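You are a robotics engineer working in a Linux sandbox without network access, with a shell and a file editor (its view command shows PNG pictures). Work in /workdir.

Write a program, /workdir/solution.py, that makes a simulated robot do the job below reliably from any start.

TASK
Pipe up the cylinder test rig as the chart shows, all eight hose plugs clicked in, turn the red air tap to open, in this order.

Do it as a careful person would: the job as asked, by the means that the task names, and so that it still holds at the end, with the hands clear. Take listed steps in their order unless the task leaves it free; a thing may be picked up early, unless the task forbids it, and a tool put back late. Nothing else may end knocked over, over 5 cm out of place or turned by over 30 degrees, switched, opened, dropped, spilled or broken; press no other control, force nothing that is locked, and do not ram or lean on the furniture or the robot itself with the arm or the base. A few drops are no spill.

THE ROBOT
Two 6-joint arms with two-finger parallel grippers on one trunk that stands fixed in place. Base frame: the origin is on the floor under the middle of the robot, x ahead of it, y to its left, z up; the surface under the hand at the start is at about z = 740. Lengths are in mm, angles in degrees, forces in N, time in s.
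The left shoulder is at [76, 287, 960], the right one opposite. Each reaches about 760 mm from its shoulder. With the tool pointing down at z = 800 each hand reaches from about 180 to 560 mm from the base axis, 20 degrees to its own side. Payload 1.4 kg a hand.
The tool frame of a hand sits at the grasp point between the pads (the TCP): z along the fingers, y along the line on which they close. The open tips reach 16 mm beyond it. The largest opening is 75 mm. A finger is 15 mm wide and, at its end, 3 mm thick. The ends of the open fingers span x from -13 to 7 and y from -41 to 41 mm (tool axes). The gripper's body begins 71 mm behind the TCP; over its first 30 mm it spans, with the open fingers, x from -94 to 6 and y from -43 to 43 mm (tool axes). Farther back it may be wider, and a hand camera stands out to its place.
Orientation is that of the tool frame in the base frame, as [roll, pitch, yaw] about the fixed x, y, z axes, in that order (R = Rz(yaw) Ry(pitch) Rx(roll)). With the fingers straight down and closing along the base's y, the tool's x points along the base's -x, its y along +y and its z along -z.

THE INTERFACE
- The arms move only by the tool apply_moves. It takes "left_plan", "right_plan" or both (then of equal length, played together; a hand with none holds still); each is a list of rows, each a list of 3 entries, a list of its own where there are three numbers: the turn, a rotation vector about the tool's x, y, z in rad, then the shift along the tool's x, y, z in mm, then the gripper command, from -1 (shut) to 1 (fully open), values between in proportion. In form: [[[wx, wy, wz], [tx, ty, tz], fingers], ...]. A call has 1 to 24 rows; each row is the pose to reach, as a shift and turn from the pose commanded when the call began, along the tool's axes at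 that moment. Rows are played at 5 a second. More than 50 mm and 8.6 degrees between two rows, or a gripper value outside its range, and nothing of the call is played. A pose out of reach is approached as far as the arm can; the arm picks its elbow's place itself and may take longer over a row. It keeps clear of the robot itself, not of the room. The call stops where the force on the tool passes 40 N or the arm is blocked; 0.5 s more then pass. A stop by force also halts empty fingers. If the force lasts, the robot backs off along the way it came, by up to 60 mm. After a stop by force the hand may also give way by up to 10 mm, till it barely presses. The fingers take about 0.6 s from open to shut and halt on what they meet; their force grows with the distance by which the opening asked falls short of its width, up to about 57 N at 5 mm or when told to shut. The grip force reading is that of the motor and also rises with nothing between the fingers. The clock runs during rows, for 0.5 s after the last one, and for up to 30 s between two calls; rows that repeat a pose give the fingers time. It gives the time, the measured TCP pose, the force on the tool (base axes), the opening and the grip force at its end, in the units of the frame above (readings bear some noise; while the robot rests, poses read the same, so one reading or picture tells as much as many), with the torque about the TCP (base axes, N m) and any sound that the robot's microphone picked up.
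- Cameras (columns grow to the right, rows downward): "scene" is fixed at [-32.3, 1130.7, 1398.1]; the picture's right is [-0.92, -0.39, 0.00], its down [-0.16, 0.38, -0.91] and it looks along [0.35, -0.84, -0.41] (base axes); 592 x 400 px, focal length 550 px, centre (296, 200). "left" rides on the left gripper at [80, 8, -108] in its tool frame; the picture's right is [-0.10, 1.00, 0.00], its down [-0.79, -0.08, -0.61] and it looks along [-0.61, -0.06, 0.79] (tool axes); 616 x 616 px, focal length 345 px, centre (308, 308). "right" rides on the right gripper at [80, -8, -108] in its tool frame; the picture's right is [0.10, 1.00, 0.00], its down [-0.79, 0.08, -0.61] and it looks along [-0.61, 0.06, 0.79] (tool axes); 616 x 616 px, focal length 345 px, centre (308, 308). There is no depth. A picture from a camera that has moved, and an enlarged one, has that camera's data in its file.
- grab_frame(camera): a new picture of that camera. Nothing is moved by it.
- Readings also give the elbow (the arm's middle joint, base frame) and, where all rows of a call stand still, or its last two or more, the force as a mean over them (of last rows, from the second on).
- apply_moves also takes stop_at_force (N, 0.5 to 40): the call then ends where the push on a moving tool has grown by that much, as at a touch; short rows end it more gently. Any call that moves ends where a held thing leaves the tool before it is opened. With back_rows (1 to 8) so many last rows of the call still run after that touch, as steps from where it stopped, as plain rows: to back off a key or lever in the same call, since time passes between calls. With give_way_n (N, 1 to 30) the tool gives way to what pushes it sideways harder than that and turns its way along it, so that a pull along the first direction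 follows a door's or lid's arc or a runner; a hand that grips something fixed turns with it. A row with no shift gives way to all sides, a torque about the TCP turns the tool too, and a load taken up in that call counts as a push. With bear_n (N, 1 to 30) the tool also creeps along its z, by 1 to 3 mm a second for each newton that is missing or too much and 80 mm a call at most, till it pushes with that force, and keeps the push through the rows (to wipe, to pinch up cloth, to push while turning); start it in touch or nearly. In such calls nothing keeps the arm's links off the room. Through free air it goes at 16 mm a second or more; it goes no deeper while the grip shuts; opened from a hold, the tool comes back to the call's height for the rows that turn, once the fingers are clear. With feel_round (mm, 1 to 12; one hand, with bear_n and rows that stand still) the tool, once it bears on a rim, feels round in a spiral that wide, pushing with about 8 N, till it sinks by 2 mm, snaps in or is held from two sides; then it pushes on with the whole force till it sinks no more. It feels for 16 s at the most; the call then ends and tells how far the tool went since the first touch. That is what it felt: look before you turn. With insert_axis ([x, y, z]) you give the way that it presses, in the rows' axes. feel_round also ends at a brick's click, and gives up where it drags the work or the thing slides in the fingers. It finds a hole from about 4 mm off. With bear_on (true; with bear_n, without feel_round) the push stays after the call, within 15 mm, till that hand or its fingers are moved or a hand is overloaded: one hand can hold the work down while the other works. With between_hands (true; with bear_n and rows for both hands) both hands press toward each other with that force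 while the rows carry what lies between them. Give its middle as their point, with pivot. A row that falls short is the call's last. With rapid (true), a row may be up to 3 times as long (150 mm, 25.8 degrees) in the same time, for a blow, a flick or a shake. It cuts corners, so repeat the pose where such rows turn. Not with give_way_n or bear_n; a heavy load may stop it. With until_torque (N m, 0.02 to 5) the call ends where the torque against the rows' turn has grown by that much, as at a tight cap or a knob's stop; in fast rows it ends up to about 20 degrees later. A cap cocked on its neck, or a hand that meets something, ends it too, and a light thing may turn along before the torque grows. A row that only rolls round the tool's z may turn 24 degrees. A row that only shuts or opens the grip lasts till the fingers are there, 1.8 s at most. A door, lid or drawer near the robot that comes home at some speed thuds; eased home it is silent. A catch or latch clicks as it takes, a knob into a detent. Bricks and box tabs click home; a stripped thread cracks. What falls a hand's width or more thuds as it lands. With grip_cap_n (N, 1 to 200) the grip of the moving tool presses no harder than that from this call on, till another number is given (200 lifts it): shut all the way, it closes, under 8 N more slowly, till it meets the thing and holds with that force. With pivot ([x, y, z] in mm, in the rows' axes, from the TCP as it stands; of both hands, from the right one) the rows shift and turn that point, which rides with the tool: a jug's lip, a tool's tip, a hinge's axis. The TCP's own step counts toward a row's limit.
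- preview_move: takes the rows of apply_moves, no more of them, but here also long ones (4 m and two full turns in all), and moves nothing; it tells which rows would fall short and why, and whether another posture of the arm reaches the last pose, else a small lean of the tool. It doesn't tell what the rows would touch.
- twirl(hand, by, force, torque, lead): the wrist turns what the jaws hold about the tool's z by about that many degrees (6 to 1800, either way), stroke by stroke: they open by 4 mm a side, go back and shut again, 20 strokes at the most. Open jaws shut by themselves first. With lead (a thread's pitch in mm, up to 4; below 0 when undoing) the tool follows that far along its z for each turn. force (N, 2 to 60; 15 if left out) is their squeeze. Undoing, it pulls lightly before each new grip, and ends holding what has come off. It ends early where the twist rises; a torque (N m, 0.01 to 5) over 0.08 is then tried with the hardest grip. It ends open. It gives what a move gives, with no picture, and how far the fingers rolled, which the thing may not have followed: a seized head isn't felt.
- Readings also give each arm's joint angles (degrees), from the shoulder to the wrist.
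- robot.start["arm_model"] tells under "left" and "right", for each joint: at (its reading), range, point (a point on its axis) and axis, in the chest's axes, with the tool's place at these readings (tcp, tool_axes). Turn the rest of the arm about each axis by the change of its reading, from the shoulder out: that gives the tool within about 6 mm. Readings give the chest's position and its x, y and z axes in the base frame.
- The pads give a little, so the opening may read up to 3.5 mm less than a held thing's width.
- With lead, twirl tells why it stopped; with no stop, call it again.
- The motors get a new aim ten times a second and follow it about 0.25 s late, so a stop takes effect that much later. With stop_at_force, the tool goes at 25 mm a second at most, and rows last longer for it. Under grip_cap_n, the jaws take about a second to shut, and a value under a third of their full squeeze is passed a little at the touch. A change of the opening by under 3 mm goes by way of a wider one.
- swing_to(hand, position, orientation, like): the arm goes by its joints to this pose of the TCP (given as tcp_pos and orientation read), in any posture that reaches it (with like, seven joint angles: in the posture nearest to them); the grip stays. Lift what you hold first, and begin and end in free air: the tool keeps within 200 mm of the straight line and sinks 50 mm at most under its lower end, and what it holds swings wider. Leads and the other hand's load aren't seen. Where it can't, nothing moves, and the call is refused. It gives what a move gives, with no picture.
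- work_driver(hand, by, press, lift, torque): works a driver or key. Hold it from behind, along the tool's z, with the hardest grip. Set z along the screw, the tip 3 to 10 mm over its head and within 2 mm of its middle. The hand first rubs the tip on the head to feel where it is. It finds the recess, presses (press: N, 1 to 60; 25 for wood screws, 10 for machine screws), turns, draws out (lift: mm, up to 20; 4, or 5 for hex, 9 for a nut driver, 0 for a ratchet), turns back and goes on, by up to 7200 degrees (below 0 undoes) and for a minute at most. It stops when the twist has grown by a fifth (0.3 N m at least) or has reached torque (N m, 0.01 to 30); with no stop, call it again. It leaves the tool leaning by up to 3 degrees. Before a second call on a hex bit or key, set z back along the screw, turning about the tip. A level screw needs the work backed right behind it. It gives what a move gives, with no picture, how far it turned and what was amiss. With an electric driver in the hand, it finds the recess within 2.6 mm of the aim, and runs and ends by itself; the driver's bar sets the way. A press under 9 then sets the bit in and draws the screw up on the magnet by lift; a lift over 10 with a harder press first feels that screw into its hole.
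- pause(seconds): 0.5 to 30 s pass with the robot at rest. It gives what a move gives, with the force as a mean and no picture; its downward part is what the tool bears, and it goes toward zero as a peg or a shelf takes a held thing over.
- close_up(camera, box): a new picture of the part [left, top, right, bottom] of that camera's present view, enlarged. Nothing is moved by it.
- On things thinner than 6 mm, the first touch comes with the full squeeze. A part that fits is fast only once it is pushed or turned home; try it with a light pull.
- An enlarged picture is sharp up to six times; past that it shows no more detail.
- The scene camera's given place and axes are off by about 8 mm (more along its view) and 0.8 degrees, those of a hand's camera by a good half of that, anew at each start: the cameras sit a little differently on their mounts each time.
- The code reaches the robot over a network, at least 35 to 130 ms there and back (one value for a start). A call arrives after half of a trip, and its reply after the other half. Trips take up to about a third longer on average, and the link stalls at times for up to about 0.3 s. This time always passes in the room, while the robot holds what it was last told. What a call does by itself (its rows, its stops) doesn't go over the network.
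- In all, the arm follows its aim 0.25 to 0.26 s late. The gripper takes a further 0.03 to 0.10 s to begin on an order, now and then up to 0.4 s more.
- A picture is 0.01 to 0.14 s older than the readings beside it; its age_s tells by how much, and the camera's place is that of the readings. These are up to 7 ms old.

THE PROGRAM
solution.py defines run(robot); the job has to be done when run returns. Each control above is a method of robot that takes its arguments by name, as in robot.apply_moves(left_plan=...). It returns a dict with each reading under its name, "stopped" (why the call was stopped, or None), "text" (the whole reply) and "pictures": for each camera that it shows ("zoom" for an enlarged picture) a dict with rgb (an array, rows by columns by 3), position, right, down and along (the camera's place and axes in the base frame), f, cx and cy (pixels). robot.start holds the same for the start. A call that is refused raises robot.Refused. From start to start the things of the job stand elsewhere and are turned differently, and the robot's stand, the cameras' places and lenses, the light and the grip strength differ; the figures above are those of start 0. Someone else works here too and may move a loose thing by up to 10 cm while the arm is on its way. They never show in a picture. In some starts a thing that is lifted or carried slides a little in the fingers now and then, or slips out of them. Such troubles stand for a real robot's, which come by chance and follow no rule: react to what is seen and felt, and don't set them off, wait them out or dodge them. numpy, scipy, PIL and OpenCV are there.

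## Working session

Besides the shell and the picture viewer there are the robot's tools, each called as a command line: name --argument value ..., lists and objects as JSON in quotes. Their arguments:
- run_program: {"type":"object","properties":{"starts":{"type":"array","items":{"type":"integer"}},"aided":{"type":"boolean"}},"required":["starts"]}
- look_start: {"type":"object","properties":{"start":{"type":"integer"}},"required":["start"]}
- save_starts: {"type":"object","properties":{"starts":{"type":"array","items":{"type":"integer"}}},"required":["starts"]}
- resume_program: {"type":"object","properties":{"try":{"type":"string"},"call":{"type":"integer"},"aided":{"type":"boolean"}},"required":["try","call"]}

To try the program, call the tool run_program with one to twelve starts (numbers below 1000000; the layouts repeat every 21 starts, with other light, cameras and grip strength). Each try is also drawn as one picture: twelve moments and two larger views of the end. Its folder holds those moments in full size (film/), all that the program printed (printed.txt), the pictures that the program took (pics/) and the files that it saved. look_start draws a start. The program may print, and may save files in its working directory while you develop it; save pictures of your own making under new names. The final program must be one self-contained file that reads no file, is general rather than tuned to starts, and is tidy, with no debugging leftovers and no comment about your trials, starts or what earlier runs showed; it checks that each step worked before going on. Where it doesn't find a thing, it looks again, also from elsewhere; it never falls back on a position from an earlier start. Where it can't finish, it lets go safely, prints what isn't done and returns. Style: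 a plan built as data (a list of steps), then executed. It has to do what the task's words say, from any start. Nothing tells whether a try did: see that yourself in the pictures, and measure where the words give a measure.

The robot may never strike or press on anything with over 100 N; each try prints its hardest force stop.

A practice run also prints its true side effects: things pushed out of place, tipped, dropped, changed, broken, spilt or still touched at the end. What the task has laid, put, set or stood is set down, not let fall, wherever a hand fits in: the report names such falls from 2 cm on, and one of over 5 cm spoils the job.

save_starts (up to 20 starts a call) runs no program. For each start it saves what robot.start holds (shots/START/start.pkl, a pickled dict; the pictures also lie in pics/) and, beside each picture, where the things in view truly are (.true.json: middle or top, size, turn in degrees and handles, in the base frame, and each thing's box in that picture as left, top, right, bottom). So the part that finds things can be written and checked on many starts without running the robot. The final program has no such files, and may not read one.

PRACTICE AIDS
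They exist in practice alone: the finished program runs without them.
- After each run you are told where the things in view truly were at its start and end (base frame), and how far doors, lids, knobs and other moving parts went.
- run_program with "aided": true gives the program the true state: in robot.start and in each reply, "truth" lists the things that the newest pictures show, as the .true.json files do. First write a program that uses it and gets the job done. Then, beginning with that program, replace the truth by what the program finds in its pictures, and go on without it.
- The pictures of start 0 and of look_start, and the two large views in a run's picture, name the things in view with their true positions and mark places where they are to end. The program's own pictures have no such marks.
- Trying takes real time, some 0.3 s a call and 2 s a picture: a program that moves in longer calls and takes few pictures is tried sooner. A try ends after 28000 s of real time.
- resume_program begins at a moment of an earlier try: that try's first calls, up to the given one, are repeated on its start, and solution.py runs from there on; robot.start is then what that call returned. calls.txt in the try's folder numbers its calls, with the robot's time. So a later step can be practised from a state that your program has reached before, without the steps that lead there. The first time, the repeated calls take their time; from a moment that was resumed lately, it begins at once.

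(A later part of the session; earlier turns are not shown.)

```bash
cd /workdir && cat src/c_plug.py src/e_room.py
```

```text
# ---------------------------------------------------------------- plugs in a picture

def ramp(values, low, high):
    return np.clip((values - low) / (high - low), 0, 1).astype(np.float32)


def disc(radius):
    return cv2.getStructuringElement(cv2.MORPH_ELLIPSE, (2 * int(radius) + 1,) * 2)


def colour_maps(rgb, scale):
    """How much each pixel looks like brass, steel or a hose, at scale pixels per mm."""
    smooth = blur(rgb, max(0.6, 0.15 * scale))
    r, g, b = np.moveaxis(smooth, 2, 0)
    amber = 0.4 * r + 0.6 * g
    warmth = (amber - b) / (amber + b + 20)
    warm = ramp(warmth, 0.04, 0.15) * ramp(g / (r + 1), 0.45, 0.6)
    glints = cv2.morphologyEx(warm, cv2.MORPH_CLOSE, disc(min(4.5 * scale, 15))) * ramp(r, 170, 210)
    warm = np.maximum(warm, glints)
    return {"warm": warm, "brass": warm * (1 - 0.9 * ramp(warmth, 0.44, 0.58) * ramp(r, 90, 140)),
            "yellow": warm * ramp(warmth, 0.3, 0.46), "blue": ramp(-warmth, 0.25, 0.38),
            "steel": ramp(warmth, -0.25, -0.14) * ramp(r / (g + 1), 0.76, 0.9) * (1 - warm),
            "edges": np.dstack([12 * np.sqrt(smooth + 4), 100 * np.minimum(warmth, 0.3)])}


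class Plug:
    """What is known of a plug: its hexagon's middle, its axis toward the hose, the doubt."""

    def __init__(self, colour, middle, axis, doubt, score=0.0):
        self.colour, self.middle, self.axis = colour, np.asarray(middle, float), axis
        self.doubt, self.score = doubt, score

    def at(self, s):
        return self.middle + np.multiply.outer(s, self.axis)

    def changed(self, by, doubt):
        return Plug(self.colour, self.middle + by[:3], unit(self.axis + by[3:6]), doubt, self.score)

    def loosened(self, shift, degrees):
        return self.changed(np.zeros(6), self.doubt + spread(shift, degrees))

    def carried(self, p, R):
        """The same plug in a frame in which its present frame has the pose p, R."""
        both = np.kron(np.eye(2), R)
        return Plug(self.colour, p + R @ self.middle, R @ self.axis,
                    both @ self.doubt @ both.T, self.score)


def spread(shift, degrees):
    return np.diag(np.r_[np.ones(3) * shift, np.ones(3) * np.radians(degrees)] ** 2)


def grid(along, across, radius):
    return np.array([(s, w, max(radius ** 2 - w ** 2, 0) ** 0.5) for s in along for w in across])


# Patches on and around a plug (mm along, across, toward the eye), the map that they show or
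# don't show, and their weight.
PATCHES = [
    (grid((-12.5, -7, -1, 3, 6.5), (-5.3, -2, 2, 5.3), 7), "brass", True, 4.0),
    (grid((-11, -5, 1, 7), (-10, 10), 0), "warm", False, 1.5),
    (grid((-18.5, -22), (-5.5, 0, 5.5), 7), "warm", False, 1.5),
    (grid((-19, -21, -23, -25), (-1, 1), 3), "steel", True, 0.7),
    (grid((17, 21), (-7.5, 7.5), 0), "warm", False, 0.7),
    (grid((12, 14.5), (-2.5, 0, 2.5), 5.5), "hose", True, 2.0),
    (grid((18, 21, 24, 27), (0,), 3), "hose", True, 0.8),
]


def likeness(maps, view, colour, states):
    """From 0 to 1: how much the picture looks like plugs in these states (middle, axis)."""
    middle, axis = states[:, :3], states[:, 3:]
    side = unit(np.cross(axis, view.t - middle) + 1e-9)
    uv = view.pixels(middle)[:, None]
    ways = view.pixels(middle[:, None] + np.stack([axis, side, np.cross(side, axis)], 1)) - uv
    beyond = ways.copy()
    beyond[:, 2] *= np.sign((axis * (view.t - middle)).sum(1, keepdims=True))
    total = 0
    for points, name, wanted, weight in PATCHES:
        at = uv + points @ (ways if wanted else beyond)
        share = sample(maps[colour if name == "hose" else name], at).mean(1)
        total = total + weight * np.log(0.05 + 0.95 * (share if wanted else 1 - share))
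    return np.exp(total / sum(patch[3] for patch in PATCHES))


def search_near(maps, view, prior, uv):
    """The plug that the prior allows and that best matches the picture near a pixel."""
    random = np.random.default_rng(0)
    firm, mean = np.linalg.inv(prior.doubt), np.r_[prior.middle, prior.axis]
    near = np.linalg.inv(prior.doubt[:3, :3] + 9 * np.eye(3))
    ray = view.ray(uv)
    reach = ray @ near @ (prior.middle - view.t) / (ray @ near @ ray)
    spot = view.t + reach * ray
    if reach < 60 or (spot - prior.middle) @ near @ (spot - prior.middle) > 16:
        return None
    place = np.linalg.inv(firm[:3, :3] + (np.eye(3) - 0.999 * np.outer(ray, ray)) / 4)
    axes = unit(random.multivariate_normal(prior.axis, 2 * prior.doubt[3:, 3:], 1200))
    slides = random.uniform(-7, 7, (1200, 1)) * (np.trace(prior.doubt[:3, :3]) > 40)
    start = place @ (firm[:3, :3] @ (prior.middle - spot)) + spot
    states = np.c_[random.multivariate_normal(start, place, 1200) + slides * axes, axes]
    for _ in range(5):
        scores = likeness(maps, view, prior.colour, states)
        merit = scores - 0.004 * np.einsum("ni,ij,nj->n", states - mean, firm, states - mean)
        order = np.argsort(-merit)[:40]
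        best = states[order][states[order, 3:] @ states[order[0], 3:] > 0.6]
        states = random.multivariate_normal(best.mean(0), 1.5 * np.cov(best.T, ddof=0)
                                            + spread(0.4, 2.5), 300)
        states[:, 3:] = unit(states[:, 3:])
    return Plug(prior.colour, best[:, :3].mean(0), unit(best[:, 3:].mean(0)), prior.doubt,
                scores[order[0]])


def outline(plug, eye, roll, gripped):
    """The visible edges of a plug: points on them, their directions, which are the hexagon's."""
    side = unit(np.cross(plug.axis, eye - plug.middle))
    axes = np.array([side, np.cross(side, plug.axis), plug.axis])
    bits = []
    for s, count in RIMS:
        radius = PROFILE[np.abs(PROFILE[:, 0] - s).argmin(), 1]
        bits += [(radius * np.cos(a), radius * np.sin(a), s, -np.sin(a), np.cos(a), 0, 0)
                 for a in (np.arange(count) + 0.5) * 2 * np.pi / count]
    for s in FLANKS:
        radius, wider = np.interp([s, s + 0.1], *PROFILE.T)
        bits += [(sign * radius, 0, s, sign * (wider - radius), 0, 0.1, 0) for sign in (-1, 1)]
    corners = [HEX_R * np.array([np.cos(a), np.sin(a)]) for a in roll + np.arange(7) * np.pi / 3]
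    for a, b in zip(corners, corners[1:]):
        bits += [(*a, s, 0, 0, 1, 1) for s in (-9.5, -8, -4, 0, 4, 7.5)]
        bits += [(*(a + part * (b - a)), s, *(b - a), 0, 1)
                 for part in (0.14, 0.38, 0.62, 0.86) for s in (HEX_FRONT, HEX_REAR)]
    bits = np.array(bits)
    X, sight = bits[:, :3], unit(axes @ (eye - plug.middle) - bits[:, :3])
    passed = X + sight * np.array([0.5, 1.2, 2.5, 4, 6, 9, 12])[:, None, None]
    solid = np.interp(passed[..., 2], *PROFILE.T, left=0, right=0)
    seen = (np.hypot(passed[..., 0], passed[..., 1]) > solid - 0.15).all(0)
    seen &= ~((bits[:, 6] > 0) & (bits[:, 5] > 0) & (X[:, 1] < -0.5))
    seen &= np.linalg.norm(np.cross(unit(bits[:, 3:6]), sight), axis=1) > 0.5
    if gripped:
        seen &= (X[:, 2] < -7) | (np.abs(X[:, 0]) < 5.6)
    outline.local = bits[seen]
    return plug.middle + X[seen] @ axes, unit(bits[seen, 3:6]) @ axes, bits[seen, 6]


def fit_outline(maps, view, prior, plug, roll, gripped, reaches):
    """Fits a plug's edges to a picture, beginning at plug; tells how well they then lie."""
    scale = view.f / view.depth(plug.middle)
    firm = np.diag([0.0] * 6 + [25.0])
    firm[:6, :6] = np.linalg.inv(prior.doubt)
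    firm[3:6, 3:6] += 1e3 * np.outer(plug.axis, plug.axis)
    aim = prior.axis if prior.axis.any() else unit(np.linalg.solve(firm[3:6, 3:6], plug.axis))
    for reach in reaches:
        X, along, angular = outline(plug, view.t, roll, gripped)
        uv, normal = view.edge_normals(X, along, along)
        misses, strength = find_edges(maps["edges"], uv, normal, max(reach * scale, 1.5), 2,
                                      max(0.5, 0.1 * scale))
        found = (strength > 0) & view.shows(uv)
        slope = edge_slopes(view, X, normal)
        twist = np.cross(X - plug.middle, slope)
        J = np.c_[slope, np.cross(twist, plug.axis), -angular * (twist @ plug.axis)][found]
        tolerance = max(0.2 * reach * scale, 0.35)
        step, information = robust_step(J, misses[found], tolerance, 2 * tolerance, firm,
                                        np.r_[prior.middle - plug.middle, aim - plug.axis, 0])
        plug, roll = plug.changed(step, np.linalg.inv(information + firm)[:6, :6]), roll + step[6]
    agreed = np.tanh(strength[found] / 8) / (1 + ((misses[found] - J @ step) / (1.5 * tolerance)) ** 2)
    fit_outline.last = outline.local[found], misses[found] - J @ step, strength[found], slope[found], X[found]
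    return agreed.sum() / len(X), plug, roll


def find_plugs(view, prior, distance, gripped=False):
    """The plugs in a view that agree with a prior, the likeliest first."""
    scale = view.f / distance
    maps = colour_maps(view.rgb, scale)
    solid = (blur(maps["brass"], 0.9 * scale) > 0.5).astype(np.uint8)
    radius = cv2.distanceTransform(solid, cv2.DIST_L2, 5)
    rough, plugs = [], []
    for _ in range(40):
        _, size, _, uv = cv2.minMaxLoc(radius)
        if size < 2.6 * scale:
            break
        cv2.circle(radius, uv, int(1.8 * size) + 1, 0, -1)
        rough.append(search_near(maps, view, prior, np.array(uv, float)))
    for plug in sorted(filter(None, rough), key=lambda p: -p.score):
        ray = unit(plug.middle - view.t)
        if plug.score < 0.55 or any(np.linalg.norm(np.cross(ray, other.middle - view.t)) < 11
                                    for other in plugs):
            continue
        toward = unit(ray - ray @ plug.axis * plug.axis)
        tilts = [by for by in (0, -0.18, 0.18, -0.4, 0.4, -0.7, 0.7)
                 if by ** 2 <= 4 * toward @ prior.doubt[3:, 3:] @ toward]
        fits = [fit_outline(maps, view, prior, plug.changed(np.r_[0, 0, 0, by * toward], None),
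                            roll, gripped, (2.5, 1.6, 1.0))
                for by in tilts for roll in np.radians([30, 10, 50])]
        share, fitted, _ = max((fit_outline(maps, view, prior, *fit[1:], gripped, (1.2, 0.8, 0.6, 0.6))
                                for fit in sorted(fits, key=lambda fit: -fit[0])[:3]),
                               key=lambda fit: fit[0])
        alike = {colour: likeness(maps, view, colour, np.r_[fitted.middle, fitted.axis][None])[0]
                 for colour in COLOURS}
        if max(alike, key=alike.get) == prior.colour:
            fitted.parts = plug.score, share
            fitted.score = plug.score * share ** 0.5
            plugs.append(fitted)
    return sorted(plugs, key=lambda p: -p.score)


def lying_plugs(view):
    """The plugs that lie on the table in a view."""
    anywhere = [-100, 100, TABLE_Z + 8], np.zeros(3), spread([300, 400, 2], [60, 60, 4])
    return [plug for colour in COLOURS
            for plug in find_plugs(view, Plug(colour, *anywhere), 1.1 * (view.t[2] - TABLE_Z))]


def beside_rig(X, side, nearest, farthest):
    """Whether places lie on the table to the left (1) or right (-1) of the rig's middle."""
    x, y, _ = np.moveaxis(X - RIG_MIDDLE, -1, 0)
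    return (np.abs(x + 20) < 200) & (nearest < side * y) & (side * y < farthest)


def trace_tube(view, colour, side, plugs):
    """Places along a tube on the table, and whether the other tube cuts it in two in the view."""
    X = view.at_height(np.dstack(np.indices(view.rgb.shape[:2])[::-1]), TABLE_Z + 4)
    maps = colour_maps(view.rgb, 1.0)
    masks = {name: (maps[name] > 0.1) & beside_rig(X, side, 160, 410) for name in COLOURS}
    for plug in plugs:
        if plug.colour == "blue":
            masks["yellow"] &= np.linalg.norm(X - plug.at(-3.0), axis=2) > 19
    tube = masks.pop(colour)
    at_other = cv2.dilate(masks.popitem()[1].astype(np.uint8), disc(7)) > 0
    pieces = cv2.connectedComponents(cv2.dilate(tube.astype(np.uint8), disc(1)))[1]
    return X[tube][::4], (np.bincount(pieces[tube & at_other]) > 3).sum() > 1
# ---------------------------------------------------------------- keeping clear

def arch(one, other):
    """Balls around a hose whose plugs stand upright with their middles at two places."""
    a, b, t = one + PLUG_REAR * UP, other + PLUG_REAR * UP, np.linspace(0, 1, 15)[:, None]
    height = 1.86 * np.sqrt(max(HOSE_LENGTH ** 2 - (b - a) @ (b - a), 0))
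    line = a + (b - a) * t * t * (3 - 2 * t) + height * t * (1 - t) * UP
    return np.c_[line, 6 + 16 * np.sin(np.pi * t)]


class Room:
    """What a hand keeps clear of: hard things, and the hoses that stand on the rig."""

    # Table, the rig's plate, tap, the tray and its parts, the neighbouring table.
    BOXES = np.r_[RIG.blocks, [[-280, -900, 600, 400, 900, TABLE_Z],
                               [-190, -34, 700, 25, 263, PLATE_Z], [-26, -26, 780, 26, 26, 809],
                               [-225, -490, 700, 45, -305, 755], [-200, -470, 700, 30, -335, 795],
                               [-400, 525, 600, 400, 900, 800]]]

    def __init__(self):
        self.seated, self.hoses = [], {}

    def hard_gap(self, balls):
        plugs = [np.r_[socket(port) - [8, 8, 0], socket(port) + [8, 8, 33]] for port in self.seated]
        chart = np.maximum((balls[:, :3] - [50, 0, TABLE_Z]) @ [-0.82, 0, 0.57],
                           np.abs(balls[:, 1] - 117) - 220)
        return min(box_gap(balls, np.vstack([self.BOXES] + plugs)), (chart - balls[:, 3]).min())

    def soft_gap(self, balls):
        hoses = [arch(*ends) for ends in self.hoses.values()]
        return ball_gap(balls, np.vstack([[0, 0, 0, 0]] + hoses))

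    def allows(self, hand, p, R, opening, gap=2.0):
        """Whether the gripper fits in at a pose and the arm reaches it."""
        return (self.hard_gap(placed(gripper_balls(hand.sign, opening), p, R)) > gap
                and hand.joints(p, R, hand.home, margin=2) is not None)

    def is_free(self, hand, p, R):
        """Whether the arm reaches a pose and the gripper is well clear of everything there."""
        return (self.soft_gap(placed(gripper_balls(hand.sign, hand.opening), p, R)) > 22
                and self.allows(hand, p, R, hand.opening, gap=20))

    def shortfall(self, hand, way, trailing):
        """By how much a way passes nearer to things than it should."""
        if min(map(hand.body_gap, way[1:])) < min(hand.body_gap(way[0]), 0):
            return np.inf
        shape, poses = gripper_balls(hand.sign, hand.opening), [hand.pose(q) for q in way]
        if hand.held:
            shape = np.r_[shape, np.c_[hand.held.at(np.array([-20.0, -5, 10])), [7, 8, 8]]]
        gaps = []
        for p, R in poses:
            balls = placed(shape, p, R)
            if trailing:
                hanging = p + np.outer((20, 45, 75), -UP) + 52 * trailing * R[:, 1]
                hanging[:, 2] = np.maximum(hanging[:, 2], TABLE_Z + 40)
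                balls = np.r_[balls, np.c_[hanging, [12] * 3]]
            gaps.append((self.hard_gap(balls), self.soft_gap(balls)))
        gaps, wanted = np.array(gaps), 20
        for end in (0, -1):
            away = np.array([[np.linalg.norm(p - poses[end][0])] for p, _ in poses])
            wanted = np.minimum(wanted, gaps[end] - 2 + 0.25 * away)
        return np.maximum(wanted - gaps, 0).max(0) @ [1, 0.25]


def ways(hand, goal):
    """Ways to the joint readings of a goal: straight, and over higher or nearer corners."""
    def exits(q):
        p, R = hand.pose(q)
        shifts = (60 * UP, 130 * UP, 200 * UP, 60 * UP - 70 * EX, 150 * UP - 70 * EX)
        lines = [[]] + [hand.line(p + shift, R, begin=q) for shift in shifts]
        return [[q] + line for line in lines if line is not None]
    for out, into in itertools.product(exits(hand.q), exits(goal)):
        for corners in ([out[-1], into[-1]], [out[-1], hand.stance(300, 200, 1050, 20), into[-1]]):
            across = [q for a, b in zip(corners, corners[1:]) for q in hand.sweep(b, begin=a)]
            yield out + across + into[-2::-1]


def travel(hand, p, R, trailing=0):
    """Goes to a pose by a clear way; a hose's other end may hang on the trailing side."""
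    goal = hand.joints(p, R, hand.home)
    if goal is None:
        raise Setback(f"the {hand.side} hand can't reach there")
    least, best = 15, None
    for way in sorted(ways(hand, goal), key=len):
        shortfall = ROOM.shortfall(hand, way, trailing)
        if shortfall < least - 0.5:
            least, best = shortfall, way
        if least < 0.5:
            break
    if best is None:
        raise Setback(f"the {hand.side} hand has no clear way")
    hand.slack = (hand.slack + hand.PLAY) / 2
    hand.follow(best[1:])
    if not hand.held:
        hand.command = hand.q + hand.trend * hand.slack


ROOM = Room()
```

```bash
cd /workdir && cat src/d_hand.py
```

```text
# ---------------------------------------------------------------- a hand and its camera

class Setback(Exception):
    """A step didn't work out as planned."""


def picture_axes(picture):
    return turn(turn_vector(np.array([picture[k] for k in ("right", "down", "along")]).T))


def find_fingertips(pictures):
    """The pixels of both open fingertips: the dark that stays while the background moves."""
    grey = np.max([blur(rgb.max(2), 0.6) for rgb in pictures], 0)[220:360, 160:460]
    grey = cv2.resize(grey, None, fx=4, fy=4, interpolation=cv2.INTER_CUBIC)
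    dark = grey < 0.6 * np.percentile(grey, 8) + 0.4 * np.median(grey[:100])
    dark = cv2.morphologyEx(dark.astype(np.uint8), cv2.MORPH_OPEN, np.ones((5, 5)))
    count, labels, stats, _ = cv2.connectedComponentsWithStats(dark)
    tips = []
    for k in sorted(range(1, count), key=lambda k: -stats[k, cv2.CC_STAT_AREA])[:2]:
        top = stats[k, cv2.CC_STAT_TOP]
        column = np.nonzero(labels[top:top + 20] == k)[1].mean()
        tips.append(((column + 0.5) / 4 + 159.5, top / 4 + 219.5))
    return np.array(sorted(tips))


@lru_cache
def gripper_balls(sign, opening):
    """Balls (x, y, z, radius) in the tool's frame that stand for the gripper and its camera."""
    fingers = []
    for z in (16, 8, -2, -10, -17, -26, -34, -38, -42, -46, -50, -55):
        back = np.interp(z, (-55, -34, -17, -2, 8, 16), (-98, -46, -32, -21, -11, -4))
        thick = 2 + 0.35 * (16 - z)
        rim = [(x, y) for x in (6, back) for y in np.linspace(1, thick, 2 + int(thick / 15))]
        rim += [(x, thick) for x in np.arange(back + 15, 0, 15 if z > -35 else 40)]
        fingers += [(x, side * (opening / 2 + y), z, 1) for x, y in rim for side in (-1, 1)]
    body = [(x, y, -76, 10) for x in range(-91, 0, 22) for y in range(-36, 37, 24)]
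    wrist = [(-44, 0, z, 31) for z in range(-110, -200, -25)] + [(-44, 0, -230, 55)]
    camera = [(x, 0, -124, 6) for x in range(0, 70, 15)] + [(86, 8 * sign, -120, 18)]
    return np.array(fingers + body + wrist + camera, float)


def placed(balls, p, R):
    return np.c_[p + balls[:, :3] @ R.T, balls[:, 3]]


def box_gap(balls, boxes):
    """The least gap between balls and boxes (given by two corners), below 0 where they meet."""
    X = balls[:, None, :3]
    out = np.maximum(boxes[:, :3] - X, X - boxes[:, 3:])
    gaps = np.linalg.norm(np.maximum(out, 0), axis=2) + np.minimum(out.max(2), 0)
    return (gaps - balls[:, 3:]).min()


def ball_gap(balls, others):
    return (cdist(balls[:, :3], others[:, :3]) - balls[:, 3:] - others[:, 3]).min()


class Hand:
    """An arm, moved in the rig's frame. Its errors are learned from pictures of the rig."""

    # Joint offsets, turn and shift of the shoulder, turn and shift of the camera.
    DOUBT = np.r_[[2.5] * 6, np.radians([1, 1, 5]), 300, 300, 6, np.radians([0.5] * 3), [4] * 3]
    # How far each joint trails its command, and over how long a way that builds up (degrees).
    PLAY = np.array([0.22, 0.55, 0.28, 0.27, 0.27, 0.22])
    ONSET = np.array([0.22, 0.14, 0.12, 0.4, 0.35, 0.25])
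    # How stiffly each joint holds its command, in N m per radian.
    STIFFNESS = np.array([80.0, 80, 80, 10, 10, 10])
    # The most by which each gives under the weight and the pull of a hose (degrees).
    GIVE = np.array([2.0, 2.5, 2.5, 3.5, 3.5, 3.5])
    # The robot's own stand and shoulders, in its base frame.
    BODY = np.array([[-300, -450, 800, 152, 450, 850], [0, 255, 800, 112, 330, 985],
                     [0, -330, 800, 112, -255, 985]])

    def __init__(self, robot, side):
        start = robot.start
        self.robot, self.side, self.sign = robot, side, 1 if side == "left" else -1
        self.chain = Chain(start["arm_model"][side], np.array(start["chest position"]))
        self.read(start)
        self.command, self.trend, self.slack, self.grip = self.q, np.zeros(6), self.PLAY, 1.0
        p, R = self.chain.pose(self.q)
        picture = start["pictures"][side]
        self.mount = R.T @ picture_axes(picture), R.T @ (picture["position"] - p)
        self.errors, self.sightings, self.fingertips = np.zeros(18), [], None
        self.gains, self.held, self.trail, self.missed = np.ones(3), None, [], []
        self.home = np.array([20.0 * self.sign, 20, 85, 50, 90, 0])

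    def read(self, reply):
        value = lambda name: np.array(reply[f"{self.side}_{name}"], float)
        R = Rotation.from_euler("xyz", value("orientation"), degrees=True).as_matrix()
        self.q = self.chain.solve(value("tcp_pos"), R, value("joint angles")[self.chain.used])[0]
        self.opening, self.force, self.reply = float(value("opening")), value("force"), reply

    # What the joint readings mean.

    def pose(self, q=None, errors=None):
        errors = self.errors if errors is None else errors
        p, R = self.chain.pose((self.q if q is None else q) + errors[:6])
        base, shoulder = turn(errors[6:9]), self.chain.points[0]
        return base @ (p - shoulder) + shoulder + errors[9:12], base @ R

    def limits(self, margin):
        """The joints' ranges. A joint that is truly farther on than it reads stops earlier."""
        offsets = 1.5 * self.errors[:6]
        return (self.chain.low + margin - np.minimum(offsets, 0),
                self.chain.high - margin - np.maximum(offsets, 0))

    def joints(self, p, R, near=None, margin=1.0):
        """The joint readings at which the tool has a pose, or None if it can't have it."""
        base, shoulder = turn(self.errors[6:9]), self.chain.points[0]
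        q, miss = self.chain.solve(base.T @ (p - shoulder - self.errors[9:12]) + shoulder,
                                   base.T @ R, self.q if near is None else near,
                                   self.limits(margin), self.errors[:6])
        return q if miss < 0.5 and self.body_gap(q) > margin - 2 else None

    def body_gap(self, q):
        """How much nearer to the robot's body the gripper may come than at these readings."""
        return box_gap(placed(gripper_balls(self.sign, 45), *self.chain.pose(q)), self.BODY) - 16

    def stance(self, ahead, aside, height, lean):
        """The joint readings for a place before the robot, so far to the hand's own side."""
        place = np.array([ahead, self.sign * aside, height], float)
        return self.chain.solve(place, attitude(0, lean), self.home, self.limits(3))[0]

    def camera_on_tool(self, errors=None):
        errors = self.errors if errors is None else errors
        return turn(errors[12:15]) @ self.mount[0], self.mount[1] + errors[15:]

    def camera(self, q=None, errors=None):
        (p, R), (axes, place) = self.pose(q, errors), self.camera_on_tool(errors)
        return R @ axes, p + R @ place

    def learn(self):
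        """Fits the errors to all sightings of the rig and of the fingertips."""
        def misses(scaled):
            errors, parts = scaled * self.DOUBT, [scaled]
            for q, R, t, weight in self.sightings:
                axes, place = self.camera(q, errors)
                parts.append(weight @ np.r_[cv2.Rodrigues(axes @ R.T)[0][:, 0], place - t])
            if self.fingertips:
                picture, half, seen = self.fingertips
                tips = np.array([[5.6, -half, 16], [5.6, half, 16]])
                off = View(picture, *self.camera_on_tool(errors)).pixels(tips) - seen
                parts += [off.mean(0) / 0.6, (off[1] - off[0]) / [1.5, 0.6]]
            return np.concatenate(parts)
        fit = least_squares(misses, self.errors / self.DOUBT, loss="soft_l1", f_scale=2,
                            max_nfev=12, ftol=1e-3)
        self.errors = fit.x * self.DOUBT

    # Looking.

    def look(self):
        """A new picture. Where it shows the rig, the hand learns from it."""
        picture = self.robot.grab_frame(camera=self.side)["pictures"][self.side]
        view = View(picture, *self.camera())
        settled = len(self.sightings) >= 4
        starts = [view] if settled else RIG.guesses(view, 35)
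        fits = [RIG.fit(start, (6, 4, 3, 2, 2), *((0.4, 2.5) if settled else (2, 10)))
                for start in starts]
        fitted, agreeing, information = max(fits, key=lambda fit: fit[1], default=(view, 0, 0))
        view.agreeing = agreeing
        if agreeing >= (60 if settled else 130):
            self.gains = RIG.white(fitted) if agreeing > 130 else self.gains
            self.sight(fitted, information)
            view.R, view.t = self.camera()
        view.rgb = view.rgb * self.gains.astype(np.float32)
        return view

    def sight(self, view, information):
        doubt = np.linalg.inv(information + 1e-6 * np.eye(6))
        doubt += np.diag([np.radians(0.12) ** 2] * 3 + [0.5 ** 2] * 3)
        weight = np.linalg.inv(np.linalg.cholesky(doubt))
        self.sightings = self.sightings[:8] + self.sightings[8:][-16:]
        self.sightings.append((self.q, view.R, view.t, weight))
        self.learn()

    def zoom(self, view, X, size):
        """An enlarged part of the present view, so many mm wide around a point."""
        half = int(np.clip(size / 2 * view.f / view.depth(X), 52, 300))
        u, v = (int(c) for c in np.clip(view.pixels(X), half, len(view.rgb) - half))
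        picture = self.robot.close_up(camera=self.side, box=[u - half, v - half, u + half, v + half])
        near = View(picture["pictures"]["zoom"], view.R, view.t)
        near.rgb = near.rgb * self.gains.astype(np.float32)
        return near

    # Moving.

    def play(self, commands):
        """Plays joint commands as rows; tells whether all of them ran."""
        ends = [self.command] + [np.clip(q, self.chain.low, self.chain.high) for q in commands]
        commands = [q for a, b in zip(ends, ends[1:]) for q in self.sweep(b, 40, a)]
        for first in range(0, len(commands), 24):
            batch = commands[first:first + 24]
            p0, R0 = self.chain.pose(self.command)
            rows = [[turn_vector(R0.T @ R).tolist(), (R0.T @ (p - p0)).tolist(), self.grip]
                    for p, R in map(self.chain.pose, batch)]
            try:
                self.read(self.robot.apply_moves(**{f"{self.side}_plan": rows}))
            except self.robot.Refused as refusal:
                raise Setback(f"a move was refused: {refusal}")
            self.command = batch[-1]
            if self.reply["stopped"] or "out of reach" in self.reply["text"]:
                self.command, self.trend = self.q, np.zeros(6)
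                return False
        return True

    def lead(self):
        """By how much the commands lead the joints to bear the load, apart from their play."""
        return np.clip(self.command - self.q - self.trend * self.slack, -self.GIVE, self.GIVE)

    def follow(self, way, rest=1):
        """Goes through joint readings, taking up each joint's play where it turns back."""
        lead, before, commands = self.lead(), self.q, []
        for q in way:
            change = np.where(np.abs(q - before) > 0.03, q - before, 0)
            self.trend, before = np.clip(self.trend + change / self.ONSET, -1, 1), q
            commands.append(q + lead + self.trend * self.slack)
        self.trail += way if self.held else []
        if not self.play(commands + commands[-1:] * rest):
            raise Setback(self.reply["stopped"] or f"the {self.side} hand fell short")
        if self.held and self.opening < ON_PLUG - 4:
            raise Setback(f"the {self.held.colour} plug has slipped out of the fingers")

    def line(self, p, R, step=30.0, begin=None):
        """Joint readings along a straight way to a pose, or None if it leaves the reach."""
        q = self.q if begin is None else begin
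        p0, R0 = self.pose(q)
        by = turn_vector(R0.T @ R)
        count = int(apart(p0, R0, p, R) / step) + 1
        way = []
        for part in np.arange(1, count + 1) / count:
            q = self.joints(p0 + part * (p - p0), R0 @ turn(part * by), q)
            if q is None:
                return None
            way.append(q)
        return way

    def sweep(self, goal, step=30.0, begin=None):
        """Joint readings along the way on which all joints turn evenly to the goal."""
        q = self.q if begin is None else begin
        pieces = 1 + int(np.abs(goal - q).max() / 10)
        poses = [self.chain.pose(q + part * (goal - q)) for part in np.linspace(0, 1, pieces + 1)]
        longest = max(apart(*a, *b) for a, b in zip(poses, poses[1:]))
        count = int(pieces * longest / step) + 1
        return [q + part * (goal - q) for part in np.arange(1, count + 1) / count]

    def move(self, p, R=None, step=30.0):
        way = self.line(p, self.pose()[1] if R is None else R, step)
        if way is None:
            raise Setback(f"the {self.side} hand can't reach there")
        self.follow(way)

    def settle(self, p, R, within=0.8, tries=4):
        """Nudges the tool till it reads a pose closely, and learns the joints' play there."""
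        goal = self.joints(p, R)
        for _ in range(0 if goal is None else tries):
            (now, axes), trend = self.pose(), self.trend
            if np.linalg.norm(p - now) + 40 * np.linalg.norm(turn_vector(R @ axes.T)) < within + 0.4:
                break
            self.follow([self.q + 0.8 * (goal - self.q)])
            change = self.trend - trend
            self.slack = np.clip(self.slack - (self.q - goal) * change / (change ** 2 + 1.5),
                                 0.2 * self.PLAY, 1.6 * self.PLAY)

    def spring(self, point, force, torque=np.zeros(3)):
        """By how much the joints' commands must lead for a force at a point of the tool."""
        p, R, points, axes = self.chain.links(self.q + self.errors[:6])
        moments = np.cross(axes, p + R @ point - points) @ force / 1000 + axes @ torque
        return np.degrees(moments / self.STIFFNESS)

    def relax(self):
        """Takes back whatever the hand presses or pulls with."""
        self.play([self.q] * 2)
        self.trend = np.zeros(6)

    def set_fingers(self, opening):
        grip = float(np.clip(opening / 37.5 - 1, -1, 1))
        if grip != self.grip:
            self.grip = grip
            self.play([self.command] * 3)


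def viewpoint(hand, target, yaw, lean, distance, above=20):
    """The tool pose at which the camera sees a target so many degrees off its fingers' side."""
    R, angle = attitude(yaw, lean), np.radians(37.6 - above)
    way = np.array([-np.sin(angle), 0, np.cos(angle)])
    return target - R @ (distance * way + hand.mount[1]), R


def find_rig(hand):
    """Searches the table before the robot for the rig; tells whether it was found."""
    picture = hand.robot.grab_frame(camera=hand.side)["pictures"][hand.side]
    R, t = hand.camera(errors=np.zeros(18))
    best = None, 130, None
    for x in (480, 580, 380):
        for y in (-100, 0, -200, 100, -300):
            for guess in RIG.guesses(View(picture, R, t - [x, y, 0]), 35)[:2]:
                best = max(best, RIG.fit(guess, (6, 4, 3, 2, 2), 2, 40), key=lambda fit: fit[1])
            if best[1] > 200:
                break
        if best[1] > 200:
            break
    if best[0] is None:
        return False
    hand.errors[9:11] = (best[0].t - t)[:2]
    hand.sight(best[0], best[2])
    return True
```

```bash
cd /workdir && cat src/f_grip.py dev/dbg.py
```

```text
# ---------------------------------------------------------------- handling a plug

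def heading(yaw):
    return np.array([np.cos(np.radians(yaw)), np.sin(np.radians(yaw)), 0])


def frame(axis, facing):
    side = unit(np.cross(axis, facing))
    return np.c_[axis, np.cross(side, axis), side]


def pose_for(held, middle, axis, facing):
    """The tool pose that gives a held plug a place and axis, the fingers facing one way."""
    R = frame(axis, facing) @ frame(held.axis, UP).T
    return middle - R @ held.middle, R


def over_socket(held, port, yaw, height, shift=0.0):
    """The tool pose with the held plug upright, its tip at a height over a socket."""
    return pose_for(held, socket(port) + (height - PLUG_TIP) * UP + shift, UP, heading(yaw))


def socket_yaw(hand, held, port):
    """The first heading from which the hand can put a held plug into a socket, if any."""
    return next((yaw for yaw in APPROACHES[port] if all(
        ROOM.allows(hand, *over_socket(held, port, yaw, height), AROUND_PLUG)
        for height in (-SEAT_DEPTH, 30))), None)


class Grip(NamedTuple):
    """A way to take a plug."""
    held: Plug              # how the plug would lie in the fingers
    facing: np.ndarray      # the side of the plug toward which the fingers point
    p: np.ndarray           # the tool's place and axes at the grip
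    R: np.ndarray
    way_in: np.ndarray      # from there to where the open fingers begin their approach
    opening: float = AROUND_PLUG


def fitting_grip(hand, plug, held, facing, gap=2.0):
    """That grip on a plug, if the fingers get there along their length or more from above."""
    p, R = pose_for(held, plug.middle, plug.axis, facing)
    if (ROOM.allows(hand, p, R, AROUND_PLUG, gap)
            and all(apart(p, R, *pose) > 15 for pose in hand.missed)):
        for back, up in ((45, 0), (27, 15), (20, 24)):
            way_in = up * UP - back * R[:, 2]
            if all(ROOM.allows(hand, p + part * way_in, R, AROUND_PLUG, gap) for part in (0.5, 1)):
                return Grip(held, facing, p, R, way_in)
    return None


def grips(hand, plug, facings, slants, depths=(11.5, 13, 14.5), rises=(0,), port=None):
    """The ways to take a plug; with a port, only those in which it can be plugged in there.

    The slant is the angle from the fingers' direction to the plug's tip, the depth how far
    out along the fingers its axis lies, the rise how far behind its middle it is gripped.
    """
    facings = [facing for facing in facings if abs(facing @ plug.axis) < 0.8]
    for slant, rise, facing, depth in itertools.product(np.radians(slants), rises, facings, depths):
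        axis = -np.array([np.sin(slant), 0, np.cos(slant)])
        held = Plug(plug.colour, [-2, 0, depth] - rise * axis, axis, spread([1.5, 0.4, 1.5], 2))
        grip = fitting_grip(hand, plug, held, facing)
        if grip and (port is None or socket_yaw(hand, held, port) is not None):
            yield grip


def between_neighbours(hand, plug, ways, plugs):
    """Those of the grips on a plug whose fingers, opened wide or little, miss the other plugs."""
    others = [np.c_[other.at(np.array([-22.0, -9, -3, 3, 13])), [3, 7.5, 7.5, 7.5, 6]]
              for other in plugs if np.linalg.norm(other.middle - plug.middle) > 10]
    others = np.vstack([[0, 0, 0, 0]] + others)
    for grip, opening in ((grip, opening) for grip in ways
                          for opening in (AROUND_PLUG, CLOSE_TO_PLUG)):
        if ball_gap(placed(gripper_balls(hand.sign, opening), grip.p, grip.R), others) > 1.5:
            yield grip._replace(opening=opening)


def is_loose(view, plug):
    """Whether a plug in a view is another than those in the sockets."""
    ray = unit(plug.middle - view.t)
    return all(np.linalg.norm(np.cross(ray, seat(port) - view.t)) > 10 for port in ROOM.seated)


def loose_plugs(hand, view, prior, size, least=0.48):
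    """The loose plugs that agree with a prior, in an enlarged part of the view."""
    near = hand.zoom(view, prior.middle, size)
    return [plug for plug in find_plugs(near, prior, near.depth(prior.middle))
            if plug.score > least and is_loose(view, plug)]


def lift(hand, height):
    """Raises the hand; far out, where the wrist can bend no more, it leans forward for that."""
    p, R = hand.pose()
    for lean in np.radians((0, 5, 10, 20, 30, 45)):
        way = hand.line(p + height * UP, R @ turn(-lean * EY), step=12 + height / 10)
        if way:
            return hand.follow(way)
    raise Setback(f"the {hand.side} hand can't rise there")


def last_look(hand, plug):
    """Where a plug right before the fingers is now."""
    if RIG.hides(hand.camera()[1], plug.at(np.array([-14.0]))).any():
        return plug
    off = 3 if plug.middle[2] > PLATE_Z + 10 else 7
    prior = Plug(plug.colour, plug.middle, plug.axis, spread([off, off, 1.5], [7, 7, 3]))
    plugs = loose_plugs(hand, hand.look(), prior, 110)
    if not plugs:
        raise Setback(f"the {plug.colour} plug is no longer where it was seen")
    return min(plugs, key=lambda other: np.linalg.norm(other.middle - plug.middle))


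def take(hand, plug, choices):
    """Grips a plug in the first way that choices gives for it and lifts it, if there is one."""
    planned = next(choices(plug), None)
    if not planned:
        return False
    hand.set_fingers(planned.opening)
    travel(hand, planned.p + planned.way_in, planned.R)
    plug = last_look(hand, plug)
    grip = fitting_grip(hand, plug, planned.held, planned.facing, gap=0)
    if not grip:
        grip = next(choices(plug), None)
        if not grip:
            return False
        hand.set_fingers(grip.opening)
        travel(hand, grip.p + grip.way_in, grip.R)
    hand.move(grip.p + grip.way_in / 2, grip.R, step=15)
    hand.settle(grip.p + grip.way_in / 2, grip.R, within=2)
    hand.move(grip.p, grip.R, step=7)
    hand.settle(grip.p, grip.R, within=1.2, tries=2)
    p, R = hand.pose()
    if (grip.p - p) @ R[:, 2] < 4:
        hand.set_fingers(0)
    if abs(hand.opening - ON_PLUG) > 2.5:
        hand.missed.append((grip.p, grip.R))
        raise Setback(f"the fingers don't get round the {plug.colour} plug")
    hand.missed = []
    found = plug.carried(-R.T @ p, R.T)
    hand.held = Plug(plug.colour, found.middle * [1, 0, 1], unit(found.axis * [1, 0, 1]),
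                     grip.held.doubt)
    hand.trail = [hand.q]
    lift(hand, 30)
    return True


def carry_upright(hand, places, yaw=None):
    """Carries the held plug upright through places, turning the hand to a heading on the way."""
    facing = hand.pose()[1] @ frame(hand.held.axis, UP)[:, 1]
    final = facing if yaw is None else heading(yaw)
    for part, place in zip(np.linspace(0, 1, len(places)), places):
        hand.move(*pose_for(hand.held, np.array(place), UP, (1 - part) * facing + part * final),
                  step=20)


def look_at_held(hand):
    """Measures how the held plug lies in the fingers, where it may have slid or turned."""
    held = hand.held
    view = hand.look()
    p, R = hand.pose()
    near = hand.zoom(view, p + R @ held.middle, 85)
    near.R, near.t = hand.camera_on_tool()
    prior = Plug(held.colour, held.middle * [1, 0, 1], held.axis,
                 spread([6, 0.8, 6], [22, 1.5, 22]))
    plugs = find_plugs(near, prior, near.depth(held.middle), gripped=True)
    if not plugs or plugs[0].score < 0.65:
        raise Setback(f"the {held.colour} plug doesn't sit well in the fingers")
    hand.held = plugs[0]


def press_in(hand, port):
    """Lowers the held plug and, if it finds the hole, presses it home; tells whether it holds."""
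    tip, (p, R), above = hand.held.at(PLUG_TIP), hand.pose(), hand.q
    start, lead = p + R @ tip, hand.lead()

    def depth():
        now, axes = hand.pose()
        return SOCKET_Z - (now + axes @ tip)[2]

    def push(to, force):
        q = hand.joints(p + (SOCKET_Z - to - start[2]) * UP, R, margin=0)
        if q is None:
            raise Setback(f"socket {port} is out of reach")
        play = np.clip(3 * (q - above), -hand.slack, hand.slack)
        return q + lead + play + hand.spring(tip, -force * UP)

    def ease(command):
        hand.play([(hand.command + command) / 2, command])
        return "snap" in str(hand.reply.get("heard"))

    hand.play([push(-1, 0), push(1, 0), push(3, 0), push(4, 2), push(4, 4), push(4, 4)])
    holds = False
    if 2.5 < depth() < 10:
        clicked = any(ease(push(min(depth() + 1, SEAT_DEPTH + 1), force))
                      for force in np.arange(7, 27, 2.4))
        ease(push(SEAT_DEPTH, 0))
        for force in (5,) if clicked else (5, 10, 15):
            ease(push(min(depth() - 2, SEAT_DEPTH - 3), -force))
        holds = depth() > SEAT_DEPTH - (5 if clicked else 8)
    ease(push(SEAT_DEPTH if holds else -6, 0))
    hand.trend = np.zeros(6)
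    return holds


def plug_in(hand, port, hose):
    """Clicks the held plug, which is above a socket, into it and lets it go."""
    for ahead, aside in ((0, 0), (2.5, 0), (-2.5, 0), (0, 2.5), (0, -2.5), (5, 0), (-5, 0)):
        look_at_held(hand)
        yaw = socket_yaw(hand, hand.held, port)
        if yaw is None:
            raise Setback(f"the {hand.held.colour} plug has turned in the fingers")
        shift = ahead * heading(yaw) + aside * heading(yaw + 90)
        hand.move(*over_socket(hand.held, port, yaw, 12, shift), step=12)
        hand.move(*over_socket(hand.held, port, yaw, 4, shift), step=5)
        hand.settle(*over_socket(hand.held, port, yaw, 4, shift))
        if press_in(hand, port):
            ROOM.seated.append(port)
            ends = [seat(end) for end in (hose.cylinder, hose.valve) if end in ROOM.seated]
            free_end = socket(port) + 54 * heading(yaw + 84 * hose.trailing) - 19 * UP
            ROOM.hoses[hose] = (ends + [free_end])[:2]
            return release(hand, -heading(yaw) + 0.5 * UP)
        hand.move(*over_socket(hand.held, port, yaw, 25), step=10)
    raise Setback(f"the {hand.held.colour} plug doesn't click into {port}")


def release(hand, away):
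    """Opens the fingers and draws them off the plug."""
    hand.held = None
    hand.set_fingers(AROUND_PLUG)
    p, R = hand.pose()
    for distance in (30, 70):
        way = hand.line(p + distance * unit(away), R, step=15)
        if way:
            hand.follow(way, rest=0)


def let_go(hand):
    """Frees the fingers. A plug that they still hold is first taken back the way it came."""
    try:
        hand.relax()
        if hand.held and hand.opening > ON_PLUG - 4:
            here = np.abs(np.array(hand.trail) - hand.q).max(1).argmin()
            hand.follow(hand.trail[here::-1])
    except Setback as setback:
        print(f"putting the plug back: {setback}")
    try:
        gap = ROOM.hard_gap(placed(gripper_balls(hand.sign, 0), *hand.pose()))
        if hand.grip == -1 or hand.sightings and gap < 15:
            release(hand, 0.3 * UP - hand.pose()[1][:, 2])
    except Setback as setback:
        print(f"letting go: {setback}")
# ---- dev helpers
import pickle, time, traceback, functools
np.set_printoptions(precision=1,suppress=True,linewidth=250)
LOGF=open('log.txt','w'); REC=[]; HANDS={}; SNAP={}
def log(*a): print(*a,file=LOGF,flush=True)
_print=print
def print(*a,**k):
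    _print(*a,**k)
    if 'file' not in k: log('PRINT',*a)
class Spy:
    def __init__(s,r):
        s.r=r; s.start=r.start; s.Refused=r.Refused; s.n=0; s.truth=r.start.get('truth',[]); s.t=0
        tap=[t for t in s.truth if 'tap' in t['name']]; s.off=np.array(tap[0]['pivot'][:2]+[0.]) if tap else None
    def __getattr__(s,name):
        f=getattr(s.r,name)
        def call(**kw):
            rep=f(**kw); s.n+=1; s.t=rep.get('time_s',s.t)
            if 'truth' in rep: s.truth=rep['truth']
            extra={k:v for k,v in rep.items() if not k.startswith(('left_','right_','chest','left joints','right joints','taken','stops so far','stopped')) and 'times; it has' not in k and k not in('text','pictures','truth','time_s')}
            if extra or rep.get('stopped'): log('   #',s.n,name,'STOP:' if rep.get('stopped') else '',rep.get('stopped') or '',extra)
            if 'out of reach' in rep.get('text',''): log('   #',s.n,'TEXT',rep['text'][:400])
            return rep
        return call
def yl(R):
    z=R[:,2]; y=R[:,1]; yaw=np.degrees(np.arctan2(-y[0],y[1])); f=np.array([np.cos(np.radians(yaw)),np.sin(np.radians(yaw)),0])
    return np.array([yaw,np.degrees(np.arctan2(z@f,-z[2])),np.degrees(np.arcsin(y[2]))])
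def at(h): p,R=h.pose(); return f'#{h.robot.n} t{h.robot.t:.0f} {p}{yl(R).round()} F{h.force.round()} op{h.opening}'
def true_plug(robot,colour,near):
    ts=[t for t in robot.truth if 'plug' in t['name'] and colour in t['name']]
    if not ts or robot.off is None: return None
    t=min(ts,key=lambda t:np.linalg.norm(np.array(t['centre'])-robot.off-near)); t['c']=np.array(t['centre'])-robot.off; return t
def vs(robot,pl):
    t=true_plug(robot,pl.colour,pl.middle)
    s=f'{pl.at(-4.5)} az{np.degrees(np.arctan2(pl.axis[1],pl.axis[0])):.0f} t{angle_between(pl.axis,UP):.0f} s{pl.score:.2f}'
    return s+(f" d{pl.at(-4.5)-t['c']} Ty{t['yaw']:.0f}t{t['tilt']}" if t else '')
def hs(pl): return f'{pl.middle} a{np.degrees(np.arctan2(-pl.axis[0],-pl.axis[2])):.1f} b{np.degrees(np.arcsin(pl.axis[1])):.1f}'
def scene(robot,box=(120,100,470,400)): return robot.close_up(camera='scene',box=list(box))
def wrap(name,after=None,before=None,cls=None):
    f=getattr(cls,name) if cls else globals()[name]
    @functools.wraps(f)
    def g(*a,**k):
        pre=before(*a,**k) if before else None
        r=f(*a,**k)
        if after: after(r,pre,*a,**k)
        return r
    if cls: setattr(cls,name,g)
    else: globals()[name]=g
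wrap('travel',lambda r,pre,h,p,R,*a:log('  travel',at(h),'cpu%.1f'%(time.process_time()-pre)),lambda *a:time.process_time())
wrap('loose_plugs',lambda r,pre,h,v,pr,sz,*a,**k:log('   loose',f'#{h.robot.n}','agree',v.agreeing,[vs(h.robot,p) for p in r]))
wrap('survey',lambda r,pre,h,*a:log(' survey',f'#{h.robot.n}','open',lies_open(r[0].plugs),'covered',r[0].covered,r[1].covered,[vs(h.robot,p) for p in r[0].plugs],'other',[p.middle[:2].round() for p in r[1].plugs]))
wrap('take',lambda r,pre,h,*a:log(' took',at(h),hs(h.held)) if r else log(' no grip'))
wrap('lay_down',lambda r,pre,h,*a:log(' laid'))
wrap('check_plugs',lambda r,pre,h,*a:log(' checked',ROOM.seated))
wrap('release',lambda r,pre,h,*a:log(' released',at(h)))
wrap('tap_angle',lambda r,pre,h,*a:log(' tap',r,[t.get('now') for t in h.robot.truth if 'tap' in t['name']]))
wrap('socket_yaw',lambda r,pre,*a:None)
LAST={}; VIEWS=[]
def _fp(r,pre,view,prior,dist,gripped=False):
    if not gripped and view.f>400: VIEWS.append(dict(n=list(HANDS.values())[0].robot.n,R=view.R,t=view.t,gains=[h.gains for h in HANDS.values()],prior=(prior.colour,prior.middle,prior.axis,prior.doubt),truth=[t for t in list(HANDS.values())[0].robot.truth if 'plug' in t['name']],off=list(HANDS.values())[0].robot.off))
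    if gripped:
        LAST['held']=r; REC.append(dict(n=list(HANDS.values())[0].robot.n,picture={k:v for k,v in view.picture.items()},rgb=view.rgb.clip(0,255).astype(np.uint8),R=view.R,t=view.t,prior=(prior.colour,prior.middle,prior.axis)))
        REC[-1]['picture'].pop('rgb'); log('   heldfit',[hs(p)+f' s{p.score:.2f} {np.round(p.parts,2).tolist()}' for p in r])
wrap('find_plugs',_fp)
def _lh(r,pre,h):
    p,R=h.pose(); log('  held',at(h),hs(h.held),'|',vs(h.robot,h.held.carried(p,R)))
    t=true_plug(h.robot,h.held.colour,p)
    if t: REC[-1]['true']=(R.T@(t['c']-p),t['tilt'],R.T@UP)
wrap('look_at_held',_lh)
PR={}
def _pb(h,port): PR['on']=port; PR['l']=[]; PR['tip']=h.held.at(PLUG_TIP); p,R=h.pose(); PR['l'].append(f'{p+R@PR["tip"]-socket(port)}')
def _pa(r,pre,h,port): PR['on']=None; log('  press',port,r,*PR['l'])
wrap('press_in',_pa,_pb)
def _pl(r,pre,h,c):
    if PR.get('on'): p,R=h.pose(); w=p+R@PR['tip']-socket(PR['on']); PR['l'].append(f'({w[0]:.0f},{w[1]:.0f},{w[2]:.1f}|{h.force[2]:.0f})')
wrap('play',_pl,cls=Hand)
_settle=Hand.settle; SET=[]
def settle(h,p,R,within=.8,tries=4):
    e=[]
    for _ in range(tries):
        e.append(h.pose()[0]-p); n=h.robot.n; q0,t0,c0,g=h.q,h.trend,h.command,h.joints(p,R); _settle(h,p,R,within,1)
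        if h.robot.n==n: break
        SET.append((h.side,n,q0,g,h.q,t0,h.trend,c0,h.command))
    else: e.append(h.pose()[0]-p)
    if len(e)>3: log('    settle',*e)
Hand.settle=settle
_init=Hand.__init__
def init(h,robot,side): _init(h,robot,side); HANDS[side]=h
Hand.__init__=init
def snapshot(robot):
    st={s:{k:v for k,v in h.__dict__.items() if k not in('robot','reply','chain','held','fingertips')} for s,h in HANDS.items()}
    for s,h in HANDS.items():
        if h.fingertips: st[s]['fingertips']=({k:(v if k!='rgb' else v[:1,:1]) for k,v in h.fingertips[0].items()},)+h.fingertips[1:]
    import copy
    SNAP[robot.n]=copy.deepcopy((st,list(ROOM.seated),{tuple(k):v for k,v in ROOM.hoses.items()},robot.off,{k:robot.start[k] for k in('arm_model','chest position')}))
_co=carry_out
def carry_out(h,name,action,details):
    log('STEP',name,h.side,f'#{h.robot.n} t{h.robot.t:.0f}'); snapshot(h.robot); r=_co(h,name,action,details)
    if SCENES and action in(first_plug,second_plug): scene(h.robot,(200,130,420,330))
    return r
SCENES=False
_run=run
def dump(): pickle.dump(SET,open('set.pkl','wb')); pickle.dump(VIEWS,open('views.pkl','wb')); pickle.dump(SNAP,open('snap.pkl','wb'))
def run(robot):
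    robot=Spy(robot)
    try: _run(robot)
    except Exception: log(traceback.format_exc()); raise
    finally: dump(); log('END',robot.n,robot.t)
def revive(robot,run,n):
    st,seated,hoses,off,start=pickle.load(open(f'/workdir/runs/{run}/snap.pkl','rb'))[n]
    robot=Spy(robot); robot.off=off; robot.n=n; rep=robot.pause(seconds=.5); S=pickle.load(open('/workdir/shots/0/start.pkl','rb')); robot.start={**S,**start}
    for s in st: h=Hand(robot,s); h.__dict__.update(st[s]); h.read(rep)
    ROOM.seated=seated
    for k,v in hoses.items(): ROOM.hoses[[h for h in globals().values() if isinstance(h,Hose) and h.cylinder==k[1]][0]]=v
    return robot
def resume(robot,run,n,first,last=99):
    robot=revive(robot,run,n)
    try:
        for name,side,action,*details in PLAN[first:last]:
            if not carry_out(HANDS[side],name,action,details): break
    except Exception: log(traceback.format_exc()); raise
    finally: dump(); log('END',robot.n,robot.t)
```

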